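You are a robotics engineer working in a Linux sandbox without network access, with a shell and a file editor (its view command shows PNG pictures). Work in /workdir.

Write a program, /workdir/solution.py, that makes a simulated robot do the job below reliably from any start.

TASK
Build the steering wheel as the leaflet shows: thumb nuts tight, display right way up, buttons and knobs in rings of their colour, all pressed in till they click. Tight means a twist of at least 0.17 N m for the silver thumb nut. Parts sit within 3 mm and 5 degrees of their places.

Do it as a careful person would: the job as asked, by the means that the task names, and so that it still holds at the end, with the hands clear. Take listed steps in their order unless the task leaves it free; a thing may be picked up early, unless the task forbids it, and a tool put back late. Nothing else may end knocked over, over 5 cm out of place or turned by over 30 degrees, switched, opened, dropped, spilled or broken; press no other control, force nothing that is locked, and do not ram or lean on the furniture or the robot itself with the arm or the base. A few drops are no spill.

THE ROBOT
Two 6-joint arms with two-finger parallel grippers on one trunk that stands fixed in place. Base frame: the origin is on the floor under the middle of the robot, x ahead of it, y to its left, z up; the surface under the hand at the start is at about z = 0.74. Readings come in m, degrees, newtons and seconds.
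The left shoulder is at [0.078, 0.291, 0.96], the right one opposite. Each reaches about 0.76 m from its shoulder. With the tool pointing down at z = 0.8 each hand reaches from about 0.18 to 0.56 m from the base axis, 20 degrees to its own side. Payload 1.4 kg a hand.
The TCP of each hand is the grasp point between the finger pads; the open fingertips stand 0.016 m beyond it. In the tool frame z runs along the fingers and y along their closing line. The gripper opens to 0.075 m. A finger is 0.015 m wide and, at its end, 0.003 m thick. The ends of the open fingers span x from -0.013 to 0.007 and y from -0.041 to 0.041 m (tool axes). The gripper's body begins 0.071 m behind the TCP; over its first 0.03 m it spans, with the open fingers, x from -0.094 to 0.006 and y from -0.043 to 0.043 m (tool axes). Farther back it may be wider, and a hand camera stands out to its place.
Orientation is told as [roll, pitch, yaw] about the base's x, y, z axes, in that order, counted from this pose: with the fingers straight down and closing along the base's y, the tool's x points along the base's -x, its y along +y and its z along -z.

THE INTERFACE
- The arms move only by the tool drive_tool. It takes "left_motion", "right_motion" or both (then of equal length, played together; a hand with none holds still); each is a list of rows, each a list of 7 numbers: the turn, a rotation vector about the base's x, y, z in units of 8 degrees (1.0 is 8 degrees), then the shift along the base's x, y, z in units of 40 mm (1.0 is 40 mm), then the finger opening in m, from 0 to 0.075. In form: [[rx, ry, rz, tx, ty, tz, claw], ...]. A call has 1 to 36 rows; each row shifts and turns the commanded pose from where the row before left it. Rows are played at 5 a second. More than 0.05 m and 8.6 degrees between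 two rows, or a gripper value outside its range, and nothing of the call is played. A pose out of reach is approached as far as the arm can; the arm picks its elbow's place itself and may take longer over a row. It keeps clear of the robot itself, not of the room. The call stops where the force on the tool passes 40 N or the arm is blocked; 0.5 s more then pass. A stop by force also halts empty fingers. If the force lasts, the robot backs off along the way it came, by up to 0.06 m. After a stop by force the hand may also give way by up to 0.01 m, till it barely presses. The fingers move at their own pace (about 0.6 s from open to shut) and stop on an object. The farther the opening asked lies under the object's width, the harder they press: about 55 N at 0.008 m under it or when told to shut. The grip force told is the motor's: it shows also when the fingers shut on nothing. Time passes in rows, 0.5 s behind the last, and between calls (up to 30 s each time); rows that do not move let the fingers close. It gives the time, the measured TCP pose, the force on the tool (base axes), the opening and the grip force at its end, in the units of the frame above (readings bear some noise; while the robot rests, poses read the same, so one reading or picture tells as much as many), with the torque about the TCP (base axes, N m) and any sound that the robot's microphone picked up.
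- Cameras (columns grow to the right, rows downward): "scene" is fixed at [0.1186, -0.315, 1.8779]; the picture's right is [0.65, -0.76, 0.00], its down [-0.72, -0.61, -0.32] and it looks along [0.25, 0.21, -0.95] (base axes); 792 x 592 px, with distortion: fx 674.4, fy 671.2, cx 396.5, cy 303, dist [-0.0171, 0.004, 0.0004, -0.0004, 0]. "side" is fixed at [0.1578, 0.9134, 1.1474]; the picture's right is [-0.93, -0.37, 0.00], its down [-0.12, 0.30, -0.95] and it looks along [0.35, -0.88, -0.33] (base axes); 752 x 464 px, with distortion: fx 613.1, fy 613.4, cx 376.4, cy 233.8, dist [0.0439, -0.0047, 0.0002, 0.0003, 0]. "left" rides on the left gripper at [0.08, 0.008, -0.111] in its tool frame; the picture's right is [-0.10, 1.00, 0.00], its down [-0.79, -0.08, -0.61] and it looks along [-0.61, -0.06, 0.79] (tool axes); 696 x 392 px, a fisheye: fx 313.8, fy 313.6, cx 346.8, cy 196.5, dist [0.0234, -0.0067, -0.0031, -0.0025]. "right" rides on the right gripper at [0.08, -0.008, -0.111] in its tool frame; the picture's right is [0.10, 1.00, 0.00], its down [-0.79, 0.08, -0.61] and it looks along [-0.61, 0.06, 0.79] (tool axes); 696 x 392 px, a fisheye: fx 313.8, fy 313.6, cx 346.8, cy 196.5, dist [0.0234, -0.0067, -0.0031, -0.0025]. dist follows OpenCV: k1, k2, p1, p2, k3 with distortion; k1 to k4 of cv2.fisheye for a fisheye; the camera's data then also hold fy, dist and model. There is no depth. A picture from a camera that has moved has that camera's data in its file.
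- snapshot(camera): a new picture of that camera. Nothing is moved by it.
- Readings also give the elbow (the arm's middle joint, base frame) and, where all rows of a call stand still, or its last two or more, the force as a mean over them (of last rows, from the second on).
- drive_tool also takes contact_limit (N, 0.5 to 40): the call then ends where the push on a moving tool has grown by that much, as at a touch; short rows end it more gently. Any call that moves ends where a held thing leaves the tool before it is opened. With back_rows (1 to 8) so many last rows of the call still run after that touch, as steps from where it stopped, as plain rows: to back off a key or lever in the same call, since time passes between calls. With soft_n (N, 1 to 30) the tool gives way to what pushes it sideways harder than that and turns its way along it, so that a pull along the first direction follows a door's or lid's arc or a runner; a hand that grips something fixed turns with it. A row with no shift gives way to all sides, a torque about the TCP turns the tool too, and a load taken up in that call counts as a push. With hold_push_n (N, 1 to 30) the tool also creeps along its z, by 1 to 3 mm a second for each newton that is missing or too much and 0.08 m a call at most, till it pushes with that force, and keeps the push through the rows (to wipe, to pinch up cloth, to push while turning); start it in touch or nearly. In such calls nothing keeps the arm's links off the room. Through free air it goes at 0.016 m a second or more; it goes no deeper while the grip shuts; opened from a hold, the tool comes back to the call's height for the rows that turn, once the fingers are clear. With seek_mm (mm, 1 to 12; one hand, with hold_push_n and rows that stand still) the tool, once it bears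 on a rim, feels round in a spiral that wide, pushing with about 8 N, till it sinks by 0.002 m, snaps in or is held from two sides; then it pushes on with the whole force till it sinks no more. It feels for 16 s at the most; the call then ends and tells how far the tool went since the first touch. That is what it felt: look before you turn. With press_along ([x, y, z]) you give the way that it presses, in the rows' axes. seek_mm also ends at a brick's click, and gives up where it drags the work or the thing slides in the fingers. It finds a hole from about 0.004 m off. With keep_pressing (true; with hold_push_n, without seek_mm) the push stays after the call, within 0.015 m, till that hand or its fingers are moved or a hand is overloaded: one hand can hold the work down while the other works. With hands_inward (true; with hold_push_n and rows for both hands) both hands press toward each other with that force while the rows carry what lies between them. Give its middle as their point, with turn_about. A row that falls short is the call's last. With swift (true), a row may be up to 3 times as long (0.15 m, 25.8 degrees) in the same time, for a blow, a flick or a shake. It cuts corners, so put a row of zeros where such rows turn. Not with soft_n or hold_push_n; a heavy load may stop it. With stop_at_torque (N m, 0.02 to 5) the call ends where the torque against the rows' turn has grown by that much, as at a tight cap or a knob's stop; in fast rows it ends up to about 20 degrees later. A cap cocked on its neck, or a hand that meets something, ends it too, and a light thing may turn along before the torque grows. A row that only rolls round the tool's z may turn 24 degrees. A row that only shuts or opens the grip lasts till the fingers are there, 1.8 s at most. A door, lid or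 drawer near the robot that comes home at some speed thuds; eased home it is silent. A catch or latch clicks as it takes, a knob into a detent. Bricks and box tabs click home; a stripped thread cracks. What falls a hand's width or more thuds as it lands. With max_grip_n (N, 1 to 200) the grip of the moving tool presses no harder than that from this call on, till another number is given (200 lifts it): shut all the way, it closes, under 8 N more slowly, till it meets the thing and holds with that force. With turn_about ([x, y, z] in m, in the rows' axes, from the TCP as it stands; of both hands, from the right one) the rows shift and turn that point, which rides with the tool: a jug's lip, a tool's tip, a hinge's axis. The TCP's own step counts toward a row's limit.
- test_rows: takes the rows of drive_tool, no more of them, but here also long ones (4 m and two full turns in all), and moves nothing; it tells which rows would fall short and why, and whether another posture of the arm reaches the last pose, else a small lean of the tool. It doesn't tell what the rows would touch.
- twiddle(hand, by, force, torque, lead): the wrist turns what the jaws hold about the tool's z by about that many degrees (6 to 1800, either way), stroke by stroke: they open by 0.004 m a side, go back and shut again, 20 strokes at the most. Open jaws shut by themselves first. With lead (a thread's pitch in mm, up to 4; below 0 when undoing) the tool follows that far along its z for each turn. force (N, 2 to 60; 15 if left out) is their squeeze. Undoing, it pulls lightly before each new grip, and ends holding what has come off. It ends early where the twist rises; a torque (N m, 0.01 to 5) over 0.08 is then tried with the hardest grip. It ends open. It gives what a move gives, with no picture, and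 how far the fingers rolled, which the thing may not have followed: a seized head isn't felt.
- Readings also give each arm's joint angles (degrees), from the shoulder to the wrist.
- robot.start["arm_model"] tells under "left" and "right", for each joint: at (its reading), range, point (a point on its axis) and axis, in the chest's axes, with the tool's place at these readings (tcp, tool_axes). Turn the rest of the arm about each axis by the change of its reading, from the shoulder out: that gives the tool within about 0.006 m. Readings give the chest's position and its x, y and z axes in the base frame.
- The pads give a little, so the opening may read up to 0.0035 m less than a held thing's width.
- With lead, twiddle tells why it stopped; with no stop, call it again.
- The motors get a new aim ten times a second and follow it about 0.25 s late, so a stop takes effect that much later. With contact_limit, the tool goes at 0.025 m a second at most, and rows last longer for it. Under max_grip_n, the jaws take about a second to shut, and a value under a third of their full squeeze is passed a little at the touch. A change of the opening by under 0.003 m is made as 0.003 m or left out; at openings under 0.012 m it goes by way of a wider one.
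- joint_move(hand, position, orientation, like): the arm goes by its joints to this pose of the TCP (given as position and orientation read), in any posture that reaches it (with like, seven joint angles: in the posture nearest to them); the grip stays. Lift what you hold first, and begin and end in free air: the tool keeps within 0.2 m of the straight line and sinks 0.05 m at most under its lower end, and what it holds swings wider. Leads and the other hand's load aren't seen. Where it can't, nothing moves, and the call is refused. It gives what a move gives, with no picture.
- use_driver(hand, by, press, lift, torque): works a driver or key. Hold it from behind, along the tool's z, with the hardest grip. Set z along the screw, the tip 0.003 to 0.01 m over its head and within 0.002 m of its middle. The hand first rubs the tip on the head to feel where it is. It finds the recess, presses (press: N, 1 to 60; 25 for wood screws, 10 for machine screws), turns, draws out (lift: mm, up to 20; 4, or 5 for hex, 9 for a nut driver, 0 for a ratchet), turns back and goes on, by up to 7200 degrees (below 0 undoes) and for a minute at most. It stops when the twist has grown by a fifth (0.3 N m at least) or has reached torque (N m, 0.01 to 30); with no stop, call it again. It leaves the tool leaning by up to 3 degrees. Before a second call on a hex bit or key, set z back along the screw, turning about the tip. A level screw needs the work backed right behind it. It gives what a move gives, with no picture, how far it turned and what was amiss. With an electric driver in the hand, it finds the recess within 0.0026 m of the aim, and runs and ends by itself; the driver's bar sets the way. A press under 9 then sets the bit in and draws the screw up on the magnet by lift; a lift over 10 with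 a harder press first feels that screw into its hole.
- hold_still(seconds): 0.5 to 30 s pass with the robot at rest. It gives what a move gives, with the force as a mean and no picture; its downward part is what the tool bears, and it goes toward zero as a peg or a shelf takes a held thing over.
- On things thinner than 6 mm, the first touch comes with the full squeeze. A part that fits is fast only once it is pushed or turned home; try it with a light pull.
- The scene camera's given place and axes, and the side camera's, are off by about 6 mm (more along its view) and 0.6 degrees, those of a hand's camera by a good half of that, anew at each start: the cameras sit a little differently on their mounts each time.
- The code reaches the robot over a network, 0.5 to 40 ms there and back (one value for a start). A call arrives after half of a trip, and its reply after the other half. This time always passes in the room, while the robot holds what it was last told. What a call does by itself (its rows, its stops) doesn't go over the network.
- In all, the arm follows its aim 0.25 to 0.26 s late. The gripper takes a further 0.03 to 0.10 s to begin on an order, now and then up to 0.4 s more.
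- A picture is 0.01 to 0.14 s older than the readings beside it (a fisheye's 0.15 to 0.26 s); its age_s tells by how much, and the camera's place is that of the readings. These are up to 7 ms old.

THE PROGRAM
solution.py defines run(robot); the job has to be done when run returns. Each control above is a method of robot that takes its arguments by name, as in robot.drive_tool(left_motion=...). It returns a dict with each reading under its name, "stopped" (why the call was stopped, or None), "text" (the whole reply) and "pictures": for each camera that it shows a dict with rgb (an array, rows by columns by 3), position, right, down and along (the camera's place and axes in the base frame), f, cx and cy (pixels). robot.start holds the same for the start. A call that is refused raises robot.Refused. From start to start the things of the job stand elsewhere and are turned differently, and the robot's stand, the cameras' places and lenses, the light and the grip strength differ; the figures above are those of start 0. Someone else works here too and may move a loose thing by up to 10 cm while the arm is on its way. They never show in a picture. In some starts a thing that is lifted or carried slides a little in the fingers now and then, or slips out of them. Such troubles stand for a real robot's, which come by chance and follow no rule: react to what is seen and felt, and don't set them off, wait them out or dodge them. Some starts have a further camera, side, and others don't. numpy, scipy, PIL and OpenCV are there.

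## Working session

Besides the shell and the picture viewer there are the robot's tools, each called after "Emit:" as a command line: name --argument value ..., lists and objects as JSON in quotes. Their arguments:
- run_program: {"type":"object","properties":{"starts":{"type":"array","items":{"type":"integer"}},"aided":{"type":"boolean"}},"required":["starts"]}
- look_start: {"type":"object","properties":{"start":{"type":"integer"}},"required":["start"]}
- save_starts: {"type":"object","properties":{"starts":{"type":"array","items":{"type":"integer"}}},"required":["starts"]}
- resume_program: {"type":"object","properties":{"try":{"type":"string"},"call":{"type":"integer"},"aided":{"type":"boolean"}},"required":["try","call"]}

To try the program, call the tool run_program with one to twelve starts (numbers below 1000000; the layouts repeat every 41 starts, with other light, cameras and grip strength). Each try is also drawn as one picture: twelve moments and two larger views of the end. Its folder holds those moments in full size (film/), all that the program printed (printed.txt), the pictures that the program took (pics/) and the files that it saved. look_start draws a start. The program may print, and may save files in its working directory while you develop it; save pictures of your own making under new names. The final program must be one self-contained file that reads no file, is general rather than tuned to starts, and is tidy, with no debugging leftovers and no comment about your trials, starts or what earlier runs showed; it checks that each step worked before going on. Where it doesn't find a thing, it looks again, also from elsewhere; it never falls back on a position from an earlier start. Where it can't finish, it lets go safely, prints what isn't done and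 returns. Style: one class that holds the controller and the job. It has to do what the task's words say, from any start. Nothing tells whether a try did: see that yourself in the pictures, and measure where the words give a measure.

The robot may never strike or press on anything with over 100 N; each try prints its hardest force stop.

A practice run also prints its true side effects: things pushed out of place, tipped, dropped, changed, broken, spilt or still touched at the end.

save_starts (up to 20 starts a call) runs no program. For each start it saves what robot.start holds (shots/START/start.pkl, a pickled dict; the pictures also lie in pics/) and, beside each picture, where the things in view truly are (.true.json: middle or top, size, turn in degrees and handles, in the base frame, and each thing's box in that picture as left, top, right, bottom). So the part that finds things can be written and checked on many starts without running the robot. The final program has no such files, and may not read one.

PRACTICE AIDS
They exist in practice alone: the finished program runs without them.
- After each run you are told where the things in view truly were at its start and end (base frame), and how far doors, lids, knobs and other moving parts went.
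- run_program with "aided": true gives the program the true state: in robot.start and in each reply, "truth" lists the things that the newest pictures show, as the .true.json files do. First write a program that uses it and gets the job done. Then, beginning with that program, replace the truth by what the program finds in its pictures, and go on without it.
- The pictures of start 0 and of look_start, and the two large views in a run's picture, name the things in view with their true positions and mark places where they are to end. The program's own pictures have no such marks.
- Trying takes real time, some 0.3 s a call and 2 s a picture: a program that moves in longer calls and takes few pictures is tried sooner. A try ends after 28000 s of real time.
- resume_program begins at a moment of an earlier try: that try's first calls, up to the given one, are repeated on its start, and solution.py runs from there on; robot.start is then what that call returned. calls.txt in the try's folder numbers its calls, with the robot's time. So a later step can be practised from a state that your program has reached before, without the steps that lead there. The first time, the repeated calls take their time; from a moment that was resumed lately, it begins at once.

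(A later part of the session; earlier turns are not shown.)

```bash
cd /workdir && cat src/p9_steps.py
```

```text
    # ------------------------------------------------------------ taking and laying down

    def pick(self, part, aside):
        """Takes a part, and gives the place to lay it down, or None where it can go to its seat."""
        name = part["name"]
        if name not in self.known:
            self.search([part])
        if name not in self.known:
            raise Trouble(f"the {name} is nowhere to be seen")
        try:
            hand = self.plan(part, aside)["hand"]
        except Trouble:
            hand = min(HANDS, key=lambda hand: np.linalg.norm(self.centre(part) - shoulder_of(hand)))
        self.take_turn(hand)
        self.inspect(hand, part)
        way = self.plan(part, aside, hand)
        if way["hand"] != hand:
            hand = way["hand"]
            self.take_turn(hand)
            self.inspect(hand, part)
            way = self.plan(part, aside, hand, 0.7)
            hand = way["hand"]
            self.take_turn(hand)

        def above(height):
            return shift(z=height) @ self.where(name) @ way["pose"]

        self.opening[hand] = min(way["width"] + 0.013, WIDE_OPEN)
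        self.travel(hand, above(0.045))
        seen = self.observe(self.snap(hand), name)
        if seen:
            self.glide(hand, above(0.022), 0.2)
            seen = self.observe(self.snap(hand), name)
        self.failed_holds[name].append((hand, way["pose"]))
        if not seen:
            raise Trouble(f"the {name} does not show under the fingers")
        self.glide(hand, above(0.011))
        self.glide(hand, above(0.0), contact_limit=8)
        if self.tool(hand)[2, 3] > above(0.005)[2, 3]:
            raise Trouble(f"the fingers met something beside the {name}")
        source, in_hand = self.where(name), inverse(self.tool(hand)) @ self.where(name)
        width = self.grasp(hand, 0.0)
        if abs(width + 1 * MM - way["width"]) > 0.004 + 0.1 * way["width"]:
            self.grasp(hand, way["width"] + 0.013)
            raise Trouble(f"the fingers did not shut on the {name}")
        in_hand = shift(y=inverse(way["pose"])[1, 3] - in_hand[1, 3]) @ in_hand
        self.believe(name, in_hand, spread_of(1.5, 1.5, 1.5, 2, 3, 2), hand)
        self.held = {"hand": hand, "part": part, "width": width, "source": source}
        if source[2, 3] > TABLE + 0.018 and "blocks" in part:
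            self.blocks.append(box_around(carry(source, at_height(part["blocks"], 0) * MM), heading(source[:3, 0])))
        self.rise(hand, 0.035, 0.3)
        self.observe(self.snap(hand), name, SLIDE)
        self.failed_holds[name].pop()
        return way["place"]

    def load_at(self, T, height=0.0):
        """The tool's pose that puts the held part this high over the pose T."""
        return shift(z=height) @ T @ inverse(self.value[self.held["part"]["name"]])

    def let_go(self, T):
        """The held part is at T from now on."""
        self.believe(self.held["part"]["name"], T, spread_of(3, 3, 3, 3, 3, 5), anchor=self.held["hand"] + " fingers")
        self.held = None

    def release(self, T):
        hand, width = self.held["hand"], self.held["width"]
        self.let_go(T)
        self.grasp(hand, width + 0.011)
        self.rise(hand, 0.04)

    def lay_down(self, place):
        """Sets the held part down at this pose, by feel."""
        hand, name = self.held["hand"], self.held["part"]["name"]
        self.travel(hand, self.load_at(place, 0.03))
        self.observe(self.snap(hand), name, SLIDE)
        self.glide(hand, self.load_at(place, 0.012))
        self.glide(hand, self.load_at(place, -0.004), 0.06, contact_limit=3)
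        self.release(place)

    # ------------------------------------------------------------ seating

    def look_at_work(self, hand):
        """Measures the held part and the work in one view, and tells whether both showed."""
        view, name = self.snap(hand), self.held["part"]["name"]
        self.loosen(name, spread_of(0.2, 0.1, 0.2, 0.2, 0.4, 0.2))
        return self.observe(view, name, SLIDE) & self.observe(view, self.base(), spread_of(2, 2, 0.5, 0.3, 0.3, 1))

    def height_over_seat(self):
        """How high the held part is seen over its seat; the arm may be bent by a load, so nothing is learnt from it."""
        hand, part = self.held["hand"], self.held["part"]
        value, spread = dict(self.value), self.spread.copy()
        self.loosen(hand + " play", np.eye(6) * PLAY ** 2)
        self.look_at_work(hand)
        height = self.where(part["name"])[2, 3] - self.seat_of(part)[2, 3]
        self.value, self.spread = value, spread
        return height

    def insert(self):
        """Brings the held part over its seat and lets it find its way in."""
        hand, part = self.held["hand"], self.held["part"]
        depth, proud = part["depth"], part["proud"]
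        seat = self.best_for_load(self.seats(part), 0.008)
        if seat is None:
            raise Trouble(f"the {part['name']} is held askew")
        twist = inverse(self.seat_of(part)) @ seat

        def above(height):
            return self.load_at(self.seat_of(part) @ twist, height)

        def is_in():
            return self.height_over_seat() < proud + min(3.5 * MM, 0.55 * (depth - proud))

        self.travel(hand, above(depth + 0.04))
        self.look_at_work(hand)
        for width in (4, 6, 8):
            for height in (0.018, 0.009):
                self.glide(hand, above(depth + height), 0.15)
                self.look_at_work(hand)
            self.glide(hand, above(depth + 0.004), 0.05)
            self.glide(hand, above(proud - 0.004), 0.08, contact_limit=4)
            if is_in():
                return twist
            self.push(hand, 8, 2, seek_mm=width)
            if is_in():
                return twist
            self.push(hand, 2)
            self.rise(hand, max(above(depth + 0.012)[2, 3] - self.tool(hand)[2, 3], 0.005), 0.15)
        raise Trouble(f"the {part['name']} does not go in")

    def seen_at_seat(self, hand, part, twist):
        """How far a part is seen from its seat, in the room's axes; None where it does not show there."""
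        view = self.snap(hand)
        self.observe(view, self.base(), spread_of(2, 2, 0.5, 0.3, 0.3, 1))
        view["camera"], seat = self.where(hand + " camera"), self.seat_of(part) @ twist
        screens, doubt = self.screens(view, part["name"]), spread_of(0.6, 0.6, 3, 1.5, 1.5, 1)
        fits = [fit_shape(view, part["shape"], seat, doubt, screens, 6, shift(z=z) @ seat) for z in (0, 3 * MM, 6 * MM)]
        fit = max(fits, key=lambda fit: fit["share"])
        return step_between(seat, fit["pose"]) if fit["share"] > 0.45 and fit["count"] > 15 else None

    def press_with_tips(self, point):
        """Presses on a point of the work with the shut fingers until it clicks, or as hard as the arm may."""
        poses = np.array([tool_pose((0, 0, 0), yaw, pitch) for yaw in ANY_TURN for pitch in range(-10, 51, 6)])
        tips = poses[:, :3, :3] @ FINGER_TIPS.T
        poses[:, :3, 3] = -np.take_along_axis(tips, tips[:, 2:].argmin(2)[..., None], 2)[..., 0]
        way = {"poses": poses, "widths": np.zeros(len(poses))}
        costs = {hand: self.costs(hand, pose(point + 4 * MM * UP)[None], way, 0.0, self.obstacles())[0] + poses[:, 2, 2]
                 + 0.3 * (hand in self.parked) for hand in HANDS}
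        hand = min(HANDS, key=lambda hand: costs[hand].min())
        if not np.isfinite(costs[hand].min()):
            raise Trouble("no hand can press there")
        on_base, clicks = inverse(self.where(self.base())) @ pose(point) @ poses[costs[hand].argmin()], self.clicks

        def above(height):
            return shift(z=height) @ self.where(self.base()) @ on_base

        self.take_turn(hand)
        self.opening[hand] = 0.0
        self.travel(hand, above(0.03))
        self.observe(self.snap(hand), self.base())
        self.glide(hand, above(0.012))
        self.glide(hand, above(-0.006), 0.08, contact_limit=4)
        for force in (18, 30):
            self.push(hand, force)
        if self.clicks == clicks:
            self.drive(hand, [shift(z=-depth * MM) @ self.aim[hand] for depth in range(3, 31, 3)], 1.0)
        self.rise(hand, 0.045)
        return hand

    def seat(self):
        """Seats the held part, presses it home if it clicks, and sees that it sits."""
        hand, part, clicks = self.held["hand"], self.held["part"], self.clicks
        name, clicking = part["name"], part["kind"] not in ("plate", "nut")
        twist = self.insert()
        if part["kind"] in ("button", "knob"):
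            for force in (20, 30):
                if self.clicks == clicks or force == 20:
                    self.push(hand, force)
        self.push(hand, 2)
        self.release(self.seat_of(part) @ twist)
        self.known.discard(name)
        off = self.seen_at_seat(hand, part, twist)
        if off is None:
            raise Trouble(f"the {name} did not stay at its seat")
        self.known.add(name)
        self.believe(name, nudge(self.seat_of(part) @ twist, off), spread_of(0.5, 0.5, 0.5, 0.3, 0.3, 1), anchor=self.base())
        self.seated.append(name)
        if clicking and (self.clicks == clicks or part["kind"] in ("display", "grip")):
            top = corners_of(part["shape"])[:, 2].max()
            hand = self.press_with_tips(self.seat_of(part)[:3, 3] + top * UP)
            self.seen_at_seat(hand, part, twist)

    # ------------------------------------------------------------ tightening

    def plan_strokes(self, part):
        """The hand, its hold on a nut that is on its stud, and the yaws between which it can turn that nut."""
        boxes, options = self.obstacles([part["name"]]), []
        for hand, hold in itertools.product(HANDS, holds([((0, 0), 0, 22, 0)], 5, range(2, 57, 4))["poses"]):
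            place = pose(self.seat_of(part)[:3, 3])
            yaws = heading(place[:3, 3] - shoulder_of(hand)) + np.arange(-115, 116, 5)
            free = self.ease(hand, np.array([place @ spin("z", yaw) @ hold for yaw in yaws]), 0.036, boxes) > 0.4
            for good, run in itertools.groupby(zip(yaws, free), lambda pair: pair[1]):
                span = [yaw for yaw, _ in run]
                merit = min(span[-1] - span[0], 180) + 200 * -hold[2, 2] - 30 * (hand in self.parked)
                if good and span[-1] - span[0] >= 20:
                    middle, half = np.mean(span), min(span[-1] - span[0], 180) / 2
                    options.append((merit, hand, hold, middle + half, middle - half))
        if not options:
            raise Trouble(f"no hand can turn the {part['name']}")
        return max(options, key=lambda option: option[0])[1:]

    def tighten(self, part):
        """Runs a nut down stroke by stroke, and tightens it until it holds well over the twist that is asked."""
        hand, hold, first, last = self.plan_strokes(part)
        rate, squeeze, yaw, turned = 14 * min(1.0, 0.1 / (0.06 + 0.22 * np.linalg.norm(hold[:2, 2]))), 0.018, (first + last) / 2, 0.0

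        def at(angle):
            return pose(self.seat_of(part)[:3, 3]) @ spin("z", angle) @ hold

        def swing(start, end, opening, wait, pace=rate, trust=0.0, **options):
            self.opening[hand] = opening
            shares = np.r_[np.zeros(wait), eased(abs(end - start) / pace), [1.0] * (trust > 0)]
            self.drive(hand, [self.told_for(hand, at(start + share * (end - start))) for share in shares], trust, swift=True, **options)
            return start + wrap(heading(self.tool(hand)[:3, 1]) - heading(at(start)[:3, 1]))

        def twists(opening, enough=np.inf):
            """The twists at the wrist after each of some short steps."""
            steps, found = np.linspace(*(first + last) / 2 + np.array([1, -1]) * min(20, (first - last) / 2), 5), []
            swing(yaw, steps[0], 0.036, 1, trust=0.4)
            for start, end in zip(steps, steps[1:]):
                reached = swing(start, end, opening, 3 * (not found), 5)
                found.append(self.reading[hand + "_torque"][2])
                if found[-1] > enough:
                    break
            return reached, max(found)

        self.take_turn(hand)
        self.opening[hand] = 0.036
        self.travel(hand, shift(z=0.035) @ at(yaw))
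        self.observe(self.snap(hand), self.base())
        self.glide(hand, shift(z=0.012) @ at(yaw))
        self.observe(self.snap(hand), self.base())
        self.glide(hand, at(yaw))
        yaw, idle = twists(0.036)
        while turned < 11 * 360:
            swing(yaw, first, 0.036, 1, trust=0.4)
            yaw = swing(first, last, squeeze, 2, stop_at_torque=0.3)
            turned += max(first - yaw, 20)
            squeeze += np.clip((self.reading[hand + "_gripper_force"] - 24) * 0.07 * MM, -0.5 * MM, 0.5 * MM)
            if self.reading["stopped"] or turned > 6.3 * 360:
                yaw, twist = twists(squeeze - 3.5 * MM, idle + 0.3)
                if twist > idle + 0.3:
                    break
        self.grasp(hand, 0.036)
        self.rise(hand, 0.04)
        off = self.seen_at_seat(hand, part, np.eye(4))
        if turned >= 11 * 360 or off is None or off[2] > 2.5 * MM:
            raise Trouble(f"the {part['name']} is not tight")

    # ------------------------------------------------------------ the job

    def recover(self):
        """Gets the hands clear, and lays down what they hold."""
        for hand in HANDS:
            if hand not in self.parked:
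                self.rise(hand, 0.04)
        if self.held:
            part, source = self.held["part"], self.held["source"]
            place = self.best_for_load(self.free_places(part, source), 0.011)
            self.lay_down(source if place is None or "blocks" in part else place)

    def work_on(self, part, aside=False):
        """Moves a part on by one step; where that fails, gets ready for another try."""
        try:
            if part["name"] not in self.seated:
                place = self.pick(part, aside)
                if place is not None:
                    self.lay_down(place)
                    return True
                self.seat()
            if part["kind"] == "nut":
                self.tighten(part)
            self.done.append(part["name"])
            return True
        except (Trouble, self.robot.Refused) as trouble:
            print(f"Trying again: {trouble}.")
        for _ in range(3):
            try:
                self.recover()
                break
            except (Trouble, self.robot.Refused):
                continue
        return False

    def survey(self):
        self.search(self.fixtures + self.parts)
        if "jig" not in self.known:
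            raise Trouble("the jig is nowhere to be seen")
        corners = np.concatenate([carry(self.where(name), corners_of(self.things[name]["shape"])) for name in self.known])
        among = np.zeros(self.bare.shape, np.uint8)
        cv2.fillConvexPoly(among, cv2.convexHull(((corners - GRID[0, 0])[:, :2] / GRID_STEP).astype(np.int32)), 1)
        self.bare &= among > 0

    def build(self):
        self.survey()
        for part in self.parts[1:]:
            for _ in range(3):
                if part["name"] in self.known and self.is_hemmed_in(part):
                    self.work_on(part, aside=True)
        for _, step in itertools.groupby(self.parts, lambda part: part["name"] if part["kind"] == "plate" else part["kind"]):
            waiting = [(part, 9) for part in step]
            while waiting:
                part, tries = waiting.pop(0)
                went_well = self.work_on(part)
                if part["name"] not in self.done:
                    if not tries:
                        raise Trouble(f"the {part['name']} could not be fitted")
                    waiting.insert(0 if went_well else len(waiting), (part, tries - 1))

    def run(self):
        try:
            self.build()
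        except (Trouble, self.robot.Refused) as trouble:
            print(f"Stopped: {trouble}.")
        if self.held:
            self.release(self.where(self.held["part"]["name"]))
        for hand in HANDS:
            self.park(hand)
        missing = [part["name"] for part in self.parts if part["name"] not in self.done]
        print("Not done: " + ", ".join(missing) + "." if missing else "The steering wheel is built.")


def run(robot):
    WheelBuilder(robot).run()
```

```bash
cd /workdir && cat dev/hook.py dev/L dev/M dev/smoke.py build.py
```

```text
# ---- practice hooks
import pickle, time as _time, traceback
np.set_printoptions(precision=1, suppress=True, linewidth=220)
U6 = np.array([1e3, 1e3, 1e3, 57.3, 57.3, 57.3])
_W = WheelBuilder
_state = dict(calls=0, truth=None, time=0.0, fails={})
_log = open('log.txt', 'w')
STATE, MAXFAIL, STOP_AFTER, PICS = None, 4, None, True
def say(*a): print(f"[{_state['calls']}]", *a, file=_log, flush=True)
NAMES = {'paddle bar': ('shift paddle bar', (0, -.4, 2)), 'spacer': ('wheel spacer', (0, -8, 7)), 'wheel plate': ('steering wheel plate', (0, 11, 2)), 'clamp plate': ('clamp plate', (0, -8, 4)), 'display': ('dash display', (0, 0, 4))}
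for _c in BUTTONS: NAMES[_c + ' button'] = (_c + ' push button', (0, 0, .5))
for _c in KNOBS: NAMES[_c + ' knob'] = (_c + ' rotary knob', (0, 0, 3))
for _i in range(3): NAMES[f'thumb nut {_i + 1}'] = ('silver thumb nut', (0, 0, 6.3))
def show(T): return np.r_[T[:3, 3] * 1e3, heading(T[:3, 0]), math.degrees(math.acos(min(T[2, 2], 1)))]
def showtool(T): return np.r_[T[:3, 3] * 1e3, wrap(heading(T[:3, 1]) - 90), math.degrees(math.asin(-T[2, 0])), math.degrees(math.asin(T[2, 1]))]
def true_of(b, name, T=None):
    if name not in NAMES or not _state['truth'] or name not in b.value: return ''
    T = b.where(name) if T is None else T
    n, c = NAMES[name]; P = carry(T, np.array(c) * MM); L = [t for t in _state['truth'] if t['name'] == n]
    if not L: return ''
    t = min(L, key=lambda t: np.linalg.norm(P - t['centre']))
    return f"| true {(np.array(t['centre']) * 1e3).round().astype(int)} y{t['yaw']:.0f} t{t['tilt']} bel-true {(P - t['centre']) * 1e3} y{heading(T[:3, 0]):.0f} t{show(T)[4]:.0f}"
def _short(s):
    for a, c in (('the force on the tool changed by as much as was asked', 'TOUCH'), ("; the commanded pose now lies on the row's line, as far along as the tool got", ''), ('; the commanded pose is now the measured one', ''), ('stopped in ', ''), (' (right hand)', ''), (' (left hand)', '')): s = s.replace(a, c)
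    return s
class _Spy:
    def __init__(s, robot): s._r = robot; s.start = robot.start; s.Refused = robot.Refused; _state['truth'] = robot.start.get('truth')
    def __getattr__(s, name):
        f = getattr(s._r, name)
        def call(**kw):
            try: r = f(**kw)
            finally: _state['calls'] += 1
            if r.get('truth'): _state['truth'] = r['truth']
            _state['time'] = r.get('time', _state['time'])
            extra = {k.replace('the left tool ', '').replace('the right tool ', '')[:24]: v for k, v in r.items() if 'joints allow' not in k and k not in ('taken', 'stops so far', 'text', 'pictures', 'truth', 'stopped', 'time', 'chest position', 'chest axes') and not k.startswith(('left_', 'right_', 'left joints', 'right joints', 'taken', 'stopped in'))}
            if name == 'drive_tool':
                h = 'left' if 'left_motion' in kw else 'right'; o = {k: v for k, v in kw.items() if 'motion' not in k and k != 'press_along'}
                say(f"    d {h[0]} n{len(kw[h + '_motion'])} t{r['time']:.0f}", o or '', 'F', np.array(r.get(h + '_mean force', r[h + '_contact_force'])), 'tz', r[h + '_torque'][2], 'w%.1f g%.0f' % (r[h + '_grip_width'] * 1e3, r[h + '_gripper_force']), _short(r.get('stopped') or ''), extra or '')
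            return r
        return call
_init = _W.__init__
def _init2(self, robot): _init(self, _Spy(robot))
_W.__init__ = _init2
_KEYS = ('value', 'carrier', 'slot', 'angles', 'opening', 'told_mount', 'known', 'seated', 'blocks', 'false_places')
_snap = _W.snap
def _snap2(self, camera):
    v = _snap(self, camera); v['n'] = _state['calls']
    if PICS:
        v['draw'] = cv2.resize((255 * (v['picture']['rgb'] / 255.) ** .75).astype(np.uint8), None, fx=2, fy=2, interpolation=cv2.INTER_CUBIC)
        cv2.imwrite(f"o{v['n']:04d}.jpg", v['draw'][:, :, ::-1], [cv2.IMWRITE_JPEG_QUALITY, 80])
        pickle.dump(dict(picture={k: x for k, x in v['picture'].items() if k != 'rgb'}, name=camera, belief={k: getattr(self, k) for k in _KEYS}, spread=self.spread.astype(np.float32),
                     reading={k: x for k, x in self.reading.items() if k not in ('pictures', 'text', 'truth')}, truth=_state['truth']), open(f"s{v['n']:04d}.pkl", 'wb'))
    return v
_W.snap = _snap2
def _dots(b, view, name, shape, T, good):
    if not PICS: return
    view['camera'] = b.where(view['name'] + ' camera')
    t = edge_table(view, shape or b.things[name]['shape'], T, b.screens(view, name), 3)
    if t is not None:
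        ok = (t['weights'] * np.exp(-.5 * (t['offsets'] / .8) ** 2)).sum(1) > .2
        for p, o in zip(t['pixels'], ok): cv2.circle(view['draw'], tuple(np.round(((p + .5) * 2 - .5) * 8).astype(int)), 7, ((0, 255, 0) if good else (255, 255, 0)) if o else (255, 0, 255), -1, cv2.LINE_AA, 3)
        cv2.imwrite(f"o{view['n']:04d}.jpg", view['draw'][:, :, ::-1], [cv2.IMWRITE_JPEG_QUALITY, 80])
_observe = _W.observe
def _observe2(self, view, name, *a, **k):
    box, used = [], []; m, ac = self.measure, self.accept
    self.measure = lambda *a, **k: box.append(m(*a, **k)) or box[-1]
    self.accept = lambda f: (used.append(f), ac(f))
    try: good = _observe(self, view, name, *a, **k)
    finally: del self.measure, self.accept
    f = used[-1] if used else box[0]
    _dots(self, view, name, k.get('shape'), self.where(name), good)
    held = self.held and self.held['part']['name'] == name
    say(f"   see {view['name'][0]} {name} {'ok' if good else 'NO'}{' WIDE' if f is not box[0] else ''}", '/'.join('%.2f' % x['merit'] for x in box), f"n{f['count']}", f['step'] * U6, 'sd', np.sqrt(np.diag(f['doubt'])) * U6, true_of(self, name))
    return good
_W.observe = _observe2
_note = _W.note
def _note2(self, view, s):
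    _note(self, view, s); n = s['item']['name']; _dots(self, view, n, None, self.where(n), True)
    say(f"   spot {view['name'][0]} {n} {s['score']:.2f} p{s['paint']:.2f} e{s['share']:.2f} r{s['rest']}", show(self.where(n)).round().astype(int), true_of(self, n))
_W.note = _note2
def _trace(fn, text=None, after=None):
    f = getattr(_W, fn)
    def g(self, *a, **k):
        if text: say(' ', fn, text(self, *a, **k))
        try: r = f(self, *a, **k)
        except Trouble as e:
            if not hasattr(e, 'said'): e.said = 1; say('TROUBLE in', fn, e)
            raise
        if after: say(' ', fn, '->', after(self, r, *a, **k))
        return r
    setattr(_W, fn, g)
_trace('plan', after=lambda b, w, p, *a, **k: f"{w['hand']} cost {w['cost']:.2f} tool {showtool(b.where(p['name']) @ w['pose']).round().astype(int)} rel pitch {math.degrees(math.acos(-w['pose'][2, 2])):.0f} w{w['width'] * 1e3:.1f} " + ('seat' if w['place'] is None else f"place {show(w['place']).round().astype(int)}"))
_trace('search', lambda b, items: [i['name'] for i in items][:4], lambda b, r, items: ['missing'] + [i['name'] for i in items if i['name'] not in b.known])
_trace('height_over_seat', after=lambda b, r: '%.1f' % (r * 1e3))
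_trace('look_at_work', after=lambda b, r, h: (step_between(b.seat_of(b.held['part']), b.where(b.held['part']['name']))[:3] * 1e3, 'tilt %.1f' % show(b.where(b.held['part']['name']))[4]))
_trace('seen_at_seat', after=lambda b, r, h, p, t: (None if r is None else r * U6, true_of(b, p['name'], b.seat_of(p))))
_trace('plan_strokes', after=lambda b, r, p: (r[0], 'pitch %.0f' % showtool(r[1])[4], round(r[2]), round(r[3])))
for _fn in ('pick', 'inspect', 'insert', 'seat', 'tighten', 'travel', 'drive'): _trace(_fn)
for _fn in ('recover', 'lay_down', 'release', 'press_with_tips', 'drag'):
    if hasattr(_W, _fn): _trace(_fn, lambda *a, **k: '')
_work = _W.work_on
def _work2(self, part, aside=False):
    n = part['name']
    if n in self.done: return True
    if STOP_AFTER and STOP_AFTER in self.done: raise Trouble('enough')
    if _state['fails'].get(n, 0) >= MAXFAIL:
        if part['kind'] == 'plate': raise Trouble('gave up on ' + n)
        say('GIVE UP', n); print('GIVE UP', n); self.done.append(n); return True
    d = {k: v for k, v in self.__dict__.items() if k not in ('robot', 'parts', 'fixtures', 'things') and not callable(v)}
    d['reading'] = {k: v for k, v in self.reading.items() if k not in ('pictures', 'truth')}; d['calls'] = _state['calls']
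    if not self.held: pickle.dump(d, open(f"c{_state['calls']:04d}.pkl", 'wb'))
    say('====', n, 'aside' * aside, 't%.0f' % _state['time'])
    ok = _work(self, part, aside)
    if not ok: _state['fails'][n] = _state['fails'].get(n, 0) + 1
    return ok
_W.work_on = _work2
_hemmed = _W.is_hemmed_in
_W.is_hemmed_in = lambda self, part: not self.seated and _hemmed(self, part)
def restore(robot):
    import base64, zlib
    d = pickle.loads(zlib.decompress(base64.b64decode(STATE))); _state['calls'] = d.pop('calls')
    b = WheelBuilder.__new__(WheelBuilder); b.__dict__.update(d); b.robot = _Spy(robot)
    b.fixtures, b.parts = make_fixtures(), make_parts(); b.things = {i['name']: i for i in b.fixtures + b.parts}; b.survey = lambda: None
    return b
def run(robot):
    try: (restore(robot) if STATE else WheelBuilder(robot)).run()
    except Exception: say(traceback.format_exc()); raise
    say('END t%.0f' % _state['time'])
#!/bin/bash
# L run start from to [width]: lines of a log
awk -v a=$3 -v b=$4 '{n=substr($1,2,length($1)-2)+0} n>=a && n<=b' /workdir/runs/*$1_start$2/log.txt | sed 's/  */ /g; s/\[ /[/g; s/ \]/]/g; s/np.float64//g; s/array//g' | cut -c1-${5:-190}
#!/usr/bin/env python
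"""M run start n n n ... [crop=x0,y0,x1,y1] [cols=3] [w=464]: montage of overlay pictures into v/a.png"""
import sys,glob,cv2,numpy as np
a=[x for x in sys.argv[1:] if '=' not in x]; o=dict(x.split('=') for x in sys.argv[1:] if '=' in x)
ims=[];run,start=a[0],a[1]
for n in a[2:]:
    if ':' in n: start,n=n.split(':')
    d=glob.glob(f'/workdir/runs/*{run}_start{start}')[0]
    if 'raw' in o:
        im=cv2.imread(glob.glob(f'{d}/pics/{int(n):03d}_*.png')[0]); im=cv2.resize((255*(im/255.)**.75).astype(np.uint8),None,fx=2,fy=2,interpolation=cv2.INTER_CUBIC)
    else: im=cv2.imread(f'{d}/o{int(n):04d}.jpg')
    if 'crop' in o: x0,y0,x1,y1=[2*int(v) for v in o['crop'].split(',')]; im=im[y0:y1,x0:x1]
    w=int(o.get('w',464)); im=cv2.resize(im,(w,im.shape[0]*w//im.shape[1]),interpolation=cv2.INTER_AREA)
    cv2.putText(im,f'{start}:{n}',(4,14),0,.5,(0,255,255)); ims.append(im)
c=min(int(o.get('cols',3)),len(ims)); h=max(i.shape[0] for i in ims); ims=[np.pad(i,((0,h-i.shape[0]),(0,0),(0,0))) for i in ims]
ims+=[0*ims[0]]*(-len(ims)%c)
cv2.imwrite('/workdir/v/a.png',np.vstack([np.hstack(ims[i:i+c]) for i in range(0,len(ims),c)]))
"""runs the job against a perfect stand-in robot without pictures"""
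import sys,os,pickle,glob,json,time
os.makedirs('/tmp/smoke',exist_ok=True); os.chdir('/tmp/smoke')
exec(compile(''.join(open(f).read() for f in sorted(glob.glob('/workdir/src/p*.py')))+'\n'+open('/workdir/dev/hook.py').read(),'src','exec'))
PICS=False
def truth(s):
    seen={}
    for f in sorted(glob.glob(f'/workdir/shots/{s}/pics/*.true.json')):
        d=json.load(open(f))
        for t in (d if isinstance(d,list) else d['things']): seen[(t['name'],tuple(t['centre']))]=t
    return list(seen.values())
class Fake:
    class Refused(Exception): pass
    def __init__(s,st): s.start=st; s.T={h:told_tool(st,h) for h in HANDS}; s.w={h:.075 for h in HANDS}; s.t=0; s.b=None; s.n=0; s.worst=9
    def drive_tool(s,**k):
        h='left' if 'left_motion' in k else 'right'; m=3 if k.get('swift') else 1; r={'stopped':None}
        assert 1<=len(k[h+'_motion'])<=36
        for row in k[h+'_motion']:
            row=np.array(row); assert np.linalg.norm(row[:3])*8<8.6*m and np.linalg.norm(row[3:6])*.04<.05*m and 0<=row[6]<=.075,row
            s.T[h]=nudge(s.T[h],np.r_[row[3:6]*.04,np.radians(row[:3]*8)]); s.w[h]=row[6]; s.t+=.2
            if joint_room(arm_angles(h,s.T[h]))<-1: say('BEYOND',np.degrees(arm_angles(h,s.T[h])))
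        s.t+=.5
        if k.get('hold_push_n',0)>=18: r['heard']='snap'
        for g in HANDS:
            r[g+'_position']=s.T[g][:3,3]; r[g+'_orientation']=Rotation.from_matrix((s.T[g]@TOOL_DOWN)[:3,:3]).as_euler('xyz',degrees=True)
            r[g+'_grip_width']=s.w[g] if s.w[g]>0 else s.want; r[g+'_gripper_force']=24; r[g+'_contact_force']=[0,0,0]; r[g+'_torque']=[0,0,.5*(0<s.w[g]<.016)]
        r['time']=s.t; return r
def world(s,yaw0=180):
    st=pickle.load(open(f'/workdir/shots/{s}/start.pkl','rb')); f=Fake(st); f.want=.02; b=WheelBuilder(f); out,b.bare=pickle.load(open(f'/workdir/dev/worlds/world{s}.pkl','rb')); L=truth(s)
    if 'jig' not in out:
        J={0:(.487,-.043),8:(.44,-.11),12:(.49,-.05),20:(.44,-.14),21:(.44,-.04),24:(.44,.0),33:(.49,-.1),37:(.44,-.1),34:(.49,0)}[s]; out['jig']=shift(*J,TABLE)@spin('z',-90)
    for n,d in (('rack',shift(0,-.198)),('tray',shift(.31,.01)),('leaflet',shift(0,.195)@b.fixtures[3]['rests'][0])): out.setdefault(n,out['jig']@d)
    for p in b.parts:
        n=p['name']
        if n not in NAMES: continue
        t=[t for t in L if t['name']==NAMES[n][0]][int(n[-1])-1 if 'nut' in n else 0]
        if t['tilt']>30: out[n]=pose(t['centre'])@spin('z',t['yaw']+yaw0)@spin('y',t['tilt'])@shift(z=-.0005)
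        else: out[n]=pose(t['centre'])@spin('z',t['yaw'])@pose(-np.array(NAMES[n][1])*MM)
    b.known=set(out)
    for n,P in out.items(): b.believe(n,P,spread_of(1,1,1,1,1,1))
    b.snap=lambda c:{'name':c}; b.observe=lambda *a,**k:True
    b.spot=lambda v,items,near=None:[i['name'] for i in items]; b.search=lambda items:None
    b.seen_at_seat=lambda *a:np.zeros(6); b.height_over_seat=lambda:0.0
    plan=b.plan
    def plan2(*a,**k):
        w=plan(*a,**k); f.want=w['width']-.001; return w
    b.plan=plan2
    return b
if __name__=='__main__':
    for s in sys.argv[1:]:
        t=time.time(); b=world(int(s)); b.run(); print(s,'robot time',b.reading['time'],'calls',_state['calls'],'cpu',time.time()-t)
import sys,glob,base64,zlib
"""build.py [dev script ... @state.pkl]: joins the sources; with a script, adds the practice hooks and that script"""
s=''.join(open(f).read() for f in sorted(glob.glob('/workdir/src/p*.py')))
for f in sys.argv[1:]:
    if f==sys.argv[1]: s+='\n\n'+open('/workdir/dev/hook.py').read()
    if f.startswith('@'): s+='\n\nSTATE = '+repr(base64.b64encode(zlib.compress(open(f[1:],'rb').read())))+'\n'
    elif '=' in f: s+='\n'+f+'\n'
    elif f!='-': s+='\n\n'+open(f).read()
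open('/workdir/solution.py','w').write(s)
```

```bash
cd /workdir && ls runs | head; ls -d runs/*018*; ls runs/*018_start0 | head -5; ls runs/*018_start0/film; for s in 0 12 27; do echo == $s; grep -n "====\|TROUBLE\|GIVE" runs/*018_start$s/log.txt | cut -d: -f2- | cut -c1-110 | tr '\n' ';' | sed 's/====//g; s/TROUBLE in//g; s/  */ /g'; echo; done
```

```text
002_start1
005_start0
006_start0
007_start0
008_start0
008_start17
009_start0
010_start0
011_start0
012_start0
runs/018_start0
runs/018_start12
runs/018_start20
runs/018_start27
c0003.pkl
c0041.pkl
c0082.pkl
c0133.pkl
c0162.pkl
00_0s.png
01_61s.png
02_102s.png
03_189s.png
04_328s.png
05_479s.png
06_736s.png
07_964s.png
08_1192s.png
09_1475s.png
10_1660s.png
11_1884s.png
== 0
[3] paddle bar t8;[41] spacer t87;[82] wheel plate t172;[133] clamp plate t272;[162] thumb nut 1 t333;[231] thumb nut 2 t512;[304] thumb nut 3 t724;[384] white button t923;[403] white button t953;[417] insert the white button is held askew;[424] blue button t996;[454] yellow button t1059;[465] pick the fingers met something beside the yellow button;[466] orange button t1086;[486] orange button t1124;[522] red button t1181;[524] travel the arm was stopped on its way;[525] green button t1194;[544] green button t1226;[555] pick the fingers met something beside the green button;[556] white button t1255;[576] white button t1293;[586] pick the fingers met something beside the white button;[587] yellow button t1312;[635] insert the yellow button does not go in;[642] red button t1447;[649] inspect the red button is not where it was;[650] green button t1468;[660] pick the fingers met something beside the green button;[661] white button t1488;[672] pick the fingers met something beside the white button;[673] yellow button t1514;[692] yellow button t1542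;[703] pick the fingers met something beside the yellow button;[704] red button t1569;[706] plan no hand can bring the red button to its place;[714] inspect the red button is not where it was;[715] green button t1595;[725] pick the fingers met something beside the green button;[726] white button t1615;[737] pick the fingers met something beside the white button;[738] yellow button t1642;[748] pick the fingers met something beside the yellow button;[749] red button t1660;[766] pick the red button does not show under the fingers;[767] green button t1702;[786] green button t1738;[805] green button t1767;[824] green button t1794;[843] green button t1823;[862] green button t1852;
== 12
[3] right grip aside t9;[34] paddle bar t77;[60] spacer t117;[88] wheel plate t167;[149] clamp plate t296;[176] thumb nut 1 t339;[245] thumb nut 2 t502;[318] thumb nut 3 t698;[387] white button t870;[406] white button t904;[456] insert the white button does not go in;[463] blue button t1013;[474] pick the fingers met something beside the blue button;[475] yellow button t1038;[488] pick the fingers met something beside the yellow button;[489] orange button t1065;[509] orange button t1103;[537] red button t1145;[564] green button t1188;[591] white button t1228;[641] insert the white button does not go in;[648] blue button t1360;[658] pick the fingers met something beside the blue button;[659] yellow button t1382;[679] yellow button t1419;[690] pick the fingers met something beside the yellow button;[691] white button t1446;[701] pick the fingers met something beside the white button;[702] blue button t1468;[712] pick the fingers met something beside the blue button;[713] yellow button t1485;[751] white button t1562;[761] pick the fingers met something beside the white button;[762] blue button t1581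;[781] blue button t1614;[792] pick the fingers met something beside the blue button;[793] GIVE UP white button;[793] GIVE UP blue button;[793] purple knob t1644;[834] gold knob t1742;[862] display t1786;[890] seat the display did not stay at its seat;[891] display t1844;[899] pick the display does not show under the fingers;[900] display t1866;[906] pick the display does not show under the fingers;[907] display t1879;[914] pick the display does not show under the fingers;[915] GIVE UP display;[915] left grip t1900;[964] insert the left grip does not go in;[971] right grip t2036;[999] seat the right grip did not stay at its seat;[1000] left grip t2093;[1048] insert the left grip does not go in;[1055] right grip t2219;[1063] pick the right grip does not show under the fingers;[1064] left grip t2238;[1112] insert the left grip does not go in;[1119] right grip t2374;[1125] pick the right grip does not show under the fingers;[1126] left grip t2388;[1174] insert the left grip does not go in;[1181] right grip t2521;[1187] pick the right grip does not show under the fingers;[1188] GIVE UP left grip;[1188] GIVE UP right grip;
== 27
[3] paddle bar t7;[41] spacer t87;[67] wheel plate t126;[93] clamp plate t164;[125] clamp plate t219;[152] thumb nut 1 t266;[227] thumb nut 2 t475;[296] thumb nut 3 t652;[366] white button t815;[393] blue button t852;[414] blue button t889;[421] inspect the blue button is not where it was;[422] yellow button t911;[442] yellow button t949;[471] orange button t1000;[482] pick the fingers met something beside the orange button;[483] red button t1028;[503] red button t1069;[513] pick the fingers met something beside the red button;[514] green button t1088;[545] blue button t1148;[555] pick the blue button does not show under the fingers;[556] orange button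 t1174;[586] red button t1230;[597] pick the fingers met something beside the red button;[598] blue button t1258;[606] inspect the blue button is not where it was;[607] red button t1278;[626] red button t1309;[636] pick the fingers met something beside the red button;[637] blue button t1328;[645] pick the blue button does not show under the fingers;[646] red button t1350;[665] red button t1382;[684] red button t1410;[713] GIVE UP blue button;[713] purple knob t1457;[744] gold knob t1513;[781] display t1570;[781] plan no hand can bring the display to its place;[785] plan no hand can bring the display to its place;[786] display t1580;[786] plan no hand can bring the display to its place;[790] plan no hand can bring the display to its place;[791] display t1588;[791] plan no hand can bring the display to its place;[795] plan no hand can bring the display to its place;[796] display t1596;[796] plan no hand can bring the display to its place;[800] plan no hand can bring the display to its place;[801] GIVE UP display;[801] left grip t1604;[830] seat the left grip did not stay at its seat;[831] right grip t1657;[860] seat the right grip did not stay at its seat;[861] left grip t1718;[869] inspect the left grip is not where it was;[870] right grip t1737;[878] inspect the right grip is not where it was;[879] left grip t1753;[887] inspect the left grip is not where it was;[888] right grip t1769;[896] inspect the right grip is not where it was;[897] left grip t1785;[905] inspect the left grip is not where it was;[906] right grip t1801;[914] inspect the right grip is not where it was;[915] GIVE UP left grip;[915] GIVE UP right grip;
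```

View /workdir/start0/pics/000_scene.png

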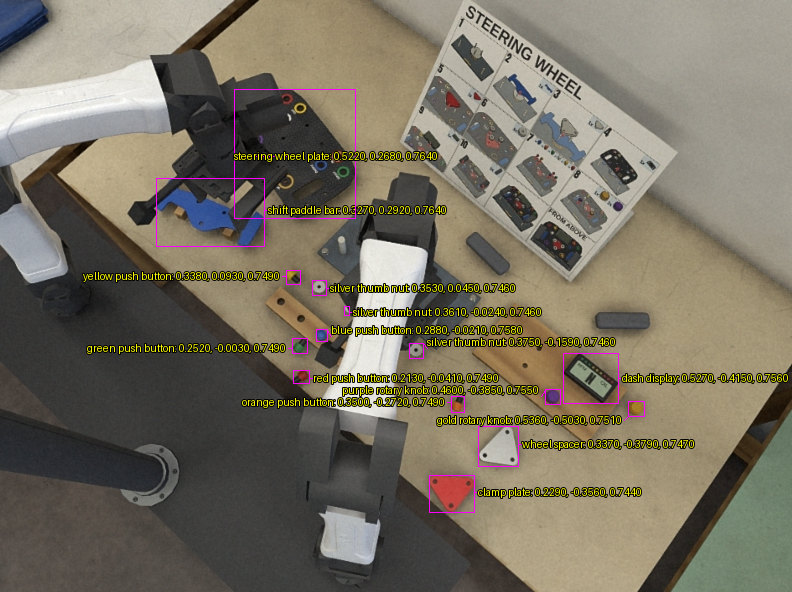

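```bash
cd /workdir && dev/L 018 12 915 1000 170 | grep -v "^\[[0-9]*\] d " | head -90
```

```text
[915] GIVE UP display
[915] ==== left grip t1900
[915] plan -> right cost 0.68 tool [593 -209 767 -46 20 0] rel pitch 20 w30.0 seat
[918] see r tray ok 1.01 n97 [-0.4 2.8 -0.5 -0.1 0.2 0.4] sd [3.8 3.4 2.9 0.4 0.7 0.5] 
[918] spot r left grip 0.67 p0.84 e0.60 r0 [612 -246 748 115 0] 
[920] see r tray ok 0.85 n230 [0.6 0.4 1.9 -0.3 -0.3 -0.3] sd [3.6 3.3 2.9 0.4 0.6 0.5] 
[920] see r left grip ok 0.58/0.58 n139 [-0.8 -0.2 -0.4 -0. 0. -0.1] sd [0.9 1. 0.8 0.3 0.2 0.5] 
[920] plan -> right cost 0.72 tool [591 -207 767 -47 20 0] rel pitch 20 w30.0 seat
[922] see r left grip ok 0.67/0.67 n124 [-0.6 -4.6 1.4 -0.2 0.1 -0.1] sd [2.4 3. 3. 0.4 0.5 0.5] 
[924] see r left grip ok 0.67/0.67 n106 [-0.7 3.6 -2. 0.3 0.2 0.4] sd [1.6 2. 2.2 0.4 0.4 0.3] 
[929] see r left grip NO 0.22/0.40 n87 [1.6 0. 2. 3.2 6.9 1.4] sd [1.5 1.5 1.5 2.6 2.5 2.] 
[931] see r left grip ok WIDE 0.13/0.65 n64 [4. 5.9 13.7 0.3 -13.1 6.9] sd [4.1 2. 4.3 3.8 9.2 3.5] 
[931] see r wheel plate ok 0.85 n169 [4. 1.1 2.7 0.7 -0.5 -0.1] sd [3. 3.6 3.6 0.5 0.5 0.5] | true [498 -46 800] y-90 t0 bel-true [4.6 -4.7 0.1] y-91 t0
[931] look_at_work -> (([-2.6, 3.5, 54.8]), 'tilt 11.6')
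[933] see r left grip ok 0.58/0.66 n68 [-1.7 -0.1 1. 0.2 0.9 0.7] sd [2.5 1.1 3. 2.6 3.7 1.6] 
[933] see r wheel plate ok 0.89 n151 [0.5 -0. 1.7 0.3 -0. -0.2] sd [2.5 3. 3.1 0.5 0.5 0.5] | true [498 -46 800] y-90 t0 bel-true [4.6 -4.7 0.1] y-91 t0
[933] look_at_work -> (([-5.2, -5.9, 27.2]), 'tilt 0.5')
[935] see r left grip ok 0.59/0.66 n69 [-1.5 0.3 0.6 0.7 1. 1.1] sd [2.1 1. 2.9 2.5 3.6 1.5] 
[935] see r wheel plate ok 0.84/0.85 n167 [-1.8 -1.2 -2.4 -0.3 0.5 0.1] sd [1.5 1.7 1.9 0.3 0.3 0.3] | true [498 -46 800] y-90 t0 bel-true [4.6 -4.8 0.1] y-91 t0
[935] look_at_work -> (([-6.5, -4.7, 25.9]), 'tilt 1.7')
[938] see r left grip ok WIDE 0.09/0.50 n48 [-0.9 2.8 9.7 1.5 -5. 7.] sd [4.4 1.3 4.9 3.4 9.6 3.3] 
[938] see r wheel plate ok 0.87 n141 [-0.2 -0.6 1. -0.1 0. 0.1] sd [2.9 3.6 3.7 0.6 0.6 0.6] | true [498 -46 800] y-90 t0 bel-true [4.6 -4.9 0.1] y-91 t0
[938] look_at_work -> (([-12.7, -5. , 24.2]), 'tilt 3.3')
[938] height_over_seat -> 24.2
[940] see r left grip ok WIDE 0.09/0.49 n53 [-1.1 3.1 10.2 1.6 -4.8 7.2] sd [4.4 1.3 4.9 3.4 9.6 3.2] 
[940] see r wheel plate ok 0.84/0.85 n155 [-1.9 2.4 -0.3 0.2 0.2 0.3] sd [3.2 4. 4. 0.6 0.6 0.6] | true [498 -46 800] y-90 t0 bel-true [4.6 -4.8 0.1] y-91 t0
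[940] look_at_work -> (([-12.8, -3.8, 24.2]), 'tilt 4.4')
[940] height_over_seat -> 24.2
[944] see r left grip ok WIDE 0.09/0.49 n51 [3.2 3. 12.3 0.7 7.6 10.] sd [4.4 1.3 4.9 3.3 9.6 3.3] 
[944] see r wheel plate ok 0.83/0.84 n142 [0. -1.9 1.8 -0. 0.1 -0.1] sd [2.4 2.9 3.3 0.5 0.5 0.4] | true [498 -46 800] y-90 t0 bel-true [4.6 -4.9 0.1] y-91 t0
[944] look_at_work -> (([-7.6, -0.9, 27.5]), 'tilt 8.9')
[946] see r left grip ok 0.65/0.68 n60 [-0.7 0.3 1.1 -1.8 0. -0.3] sd [4.1 0.9 4.1 3. 6.4 1.4] 
[946] see r wheel plate ok 0.84/0.86 n114 [1.6 0.1 -0.3 0.1 -0.3 -0.1] sd [2.5 3.1 3.1 0.5 0.5 0.5] | true [498 -46 800] y-90 t0 bel-true [4.6 -5. 0.1] y-91 t0
[946] look_at_work -> (([-12.6, -7.1, 28.4]), 'tilt 4.5')
[949] see r left grip ok 0.70/0.71 n62 [-1.2 0.6 -0.8 1.1 2. 0.9] sd [4.1 0.9 4. 2. 6.3 1.4] 
[949] see r wheel plate ok 0.87 n128 [0. -0.6 0.1 -0. 0. 0.] sd [3.1 3.9 4. 0.6 0.6 0.6] | true [498 -46 800] y-90 t0 bel-true [4.6 -5. 0.1] y-91 t0
[949] look_at_work -> (([-12.4, -5.9, 27.5]), 'tilt 4.2')
[949] height_over_seat -> 27.5
[951] see r left grip ok 0.70/0.72 n63 [-1.5 0.8 -1.3 1.4 3. 1.1] sd [4.1 0.8 4.1 2. 6.4 1.2] 
[951] see r wheel plate ok 0.87 n134 [-0.1 0.4 -0.8 0.3 0.2 0.1] sd [3.3 4.3 4.3 0.7 0.7 0.6] | true [498 -46 800] y-90 t0 bel-true [4.6 -5. 0.1] y-91 t0
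[951] look_at_work -> (([-11.6, -4.1, 27.3]), 'tilt 5.5')
[951] height_over_seat -> 27.3
[955] see r left grip ok 0.70/0.70 n63 [-1.5 0.9 -1.3 1.5 2.9 1.3] sd [4.1 1. 4. 2. 6.3 1.5] 
[955] see r wheel plate ok 0.83/0.83 n118 [1.3 -0.9 0.8 0.1 -0.1 -0.1] sd [2.6 3.2 3.5 0.5 0.5 0.4] | true [498 -46 800] y-90 t0 bel-true [4.6 -5. 0.1] y-91 t0
[955] look_at_work -> (([-9.9, 0.3, 26.8]), 'tilt 4.8')
[957] see r left grip ok 0.73/0.76 n65 [-0.7 0.4 -0.5 0.2 1. 0.5] sd [4. 0.8 3.8 1.7 5.1 1.1] 
[957] see r wheel plate ok 0.84/0.85 n134 [-0. -1.1 -2. -0.2 0.1 -0.1] sd [1.6 1.9 2. 0.3 0.3 0.3] | true [498 -46 800] y-90 t0 bel-true [4.6 -5. 0.1] y-91 t0
[957] look_at_work -> (([-10.2, 1. , 26.7]), 'tilt 3.6')
[960] see r left grip ok 0.72/0.70 n69 [-1.1 0.6 -1.3 0.4 2.2 0.8] sd [4.1 0.8 3.7 1.7 4.8 0.9] 
[960] see r wheel plate ok 0.83/0.83 n138 [-0.1 -0.1 0.5 -0. 0. 0.1] sd [3. 3.8 3.8 0.6 0.6 0.6] | true [498 -46 800] y-90 t0 bel-true [4.6 -5. 0.1] y-91 t0
[960] look_at_work -> (([-9.5, 2.3, 24.8]), 'tilt 4.1')
[960] height_over_seat -> 24.8
[962] see r left grip ok 0.73/0.74 n70 [-1.1 0.6 -1.4 0.4 2.4 0.8] sd [4. 0.7 3.7 1.7 4.8 0.8] 
[962] see r wheel plate ok 0.83/0.85 n146 [0. 0.9 0.7 0.3 0.2 0.2] sd [3.2 4.1 4.1 0.6 0.6 0.6] | true [498 -46 800] y-90 t0 bel-true [4.6 -5. 0.1] y-91 t0
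[962] look_at_work -> (([-9.3, 3.1, 24.9]), 'tilt 4.5')
[962] height_over_seat -> 24.9
[964] TROUBLE in insert the left grip does not go in
[964] recover 
[965] lay_down 
[967] see r left grip NO -0.00/0.00 n19 [0. 0.7 -0.2 0.6 0.4 0.2] sd [1.8 3.6 3.7 4.3 2.8 0.4] 
[969] release 
[971] ==== right grip t2036
[971] plan -> right cost 0.09 tool [617 -417 767 -20 23 0] rel pitch 24 w28.0 seat
[973] see r tray ok 1.01 n156 [0.1 -0.1 0.1 -0.1 -0. 0.3] sd [3.6 3.5 2.9 0.4 0.7 0.5] 
[973] spot r right grip 0.66 p0.87 e0.51 r0 [619 -413 748 159 0] 
[975] see r tray ok 0.92 n126 [-0.1 1. 0.3 0.1 -0. -0.2] sd [3.5 3.3 2.8 0.4 0.6 0.5] 
[975] see r right grip ok WIDE 0.38/0.52 n137 [-1.9 -4.3 0. -0. 0.1 -0.5] sd [0.8 1.1 1. 0.3 0.2 0.4] 
[975] plan -> right cost 0.09 tool [614 -414 768 -21 24 0] rel pitch 24 w28.0 seat
[977] see r right grip ok 0.63/0.63 n183 [1.7 -0.7 2. -0.1 -0.2 0.3] sd [3. 3.6 3.8 0.4 0.6 0.5] 
[979] see r right grip ok 0.64/0.65 n204 [-0.8 0.6 0.3 0.1 0.2 -0.2] sd [1.8 1.5 2.4 0.4 0.4 0.3] 
[984] see r right grip ok 0.57/0.60 n171 [-1.4 1.5 -2.6 1.5 4.3 0.4] sd [1.5 1.5 1.5 2.1 2.9 2.] 
[986] see r right grip NO 0.28/0.39 n182 [-0.2 0.1 0.1 -0.8 0.4 0.1] sd [1. 0.3 0.8 1.2 0.5 0.3] 
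[986] see r wheel plate ok 0.83/0.84 n176 [0.9 -0.2 -0.1 -0.2 -0.2 -0.] sd [3.9 3.4 4. 0.4 0.6 0.5] | true [498 -46 800] y-90 t0 bel-true [4.6 -4.8 0.] y-91 t0
[986] look_at_work -> (([-4.5, 0.2, 47.]), 'tilt 1.7')
[988] see r right grip NO 0.27/0.36 n177 [-0.2 -0. 0. -0.8 0.7 -0.2] sd [1.1 0.3 0.8 1.2 0.6 0.3] 
[988] see r wheel plate ok 0.83/0.84 n193 [0.1 -1.9 -1.3 -0.1 0.1 -0.2] sd [1.8 1.5 2. 0.2 0.3 0.3] | true [498 -46 800] y-90 t0 bel-true [4.6 -4.8 0.] y-91 t0
[988] look_at_work -> (([0.4, 1. , 30.7]), 'tilt 0.5')
[990] see r right grip NO 0.28/0.41 n168 [-0.3 -0. -0. 0.1 0.4 -0.2] sd [1.1 0.3 0.8 1.2 0.8 0.4] 
[990] see r wheel plate ok 0.81/0.84 n191 [-0.8 0.9 -0.6 0. 0. -0.] sd [1.6 1.3 1.8 0.2 0.3 0.2] | true [498 -46 800] y-90 t0 bel-true [4.6 -4.8 0.] y-91 t0
[990] look_at_work -> (([-0.5, -1.1, 17.5]), 'tilt 0.3')
[993] see r right grip NO 0.28/0.41 n167 [-0.7 -0.1 0.3 0.2 0.4 -0.1] sd [1.1 0.3 0.8 1.2 0.9 0.4] 
[993] see r wheel plate ok 0.81/0.81 n181 [-0.1 1.2 0.5 0. -0.2 0.1] sd [3.8 3.3 4.2 0.4 0.7 0.5] | true [498 -46 800] y-90 t0 bel-true [4.6 -4.8 0.] y-91 t0
[993] look_at_work -> (([-0.6, -0.9, 8.4]), 'tilt 0.5')
[993] height_over_seat -> 8.4
[995] see r right grip NO 0.26/0.32 n168 [-0.8 -0.2 0.1 0. 0.3 0.] sd [1.1 0.3 0.8 1.2 0.9 0.4] 
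[995] see r wheel plate ok 0.77/0.78 n197 [-1.8 2.6 0.4 0.3 0.2 0.3] sd [4. 3.6 4.5 0.5 0.7 0.6] | true [498 -46 800] y-90 t0 bel-true [4.6 -4.8 0.] y-91 t0
[995] look_at_work -> (([3.1, 0.8, 3.2]), 'tilt 2.0')
[995] height_over_seat -> 3.2
[996] release 
[999] see r wheel plate ok 0.70/0.71 n221 [-1.4 0.8 2. 0.1 0.1 0.1] sd [3. 2.6 3.3 0.4 0.5 0.4] | true [498 -46 800] y-90 t0 bel-true [4.6 -4.8 0.] y-91 t0
```

```bash
cd /workdir && dev/M 018 12 918 922 924 929 935 973 977 979 984 990 995 999 cols=3 w=560
```

```text
(no output)
```

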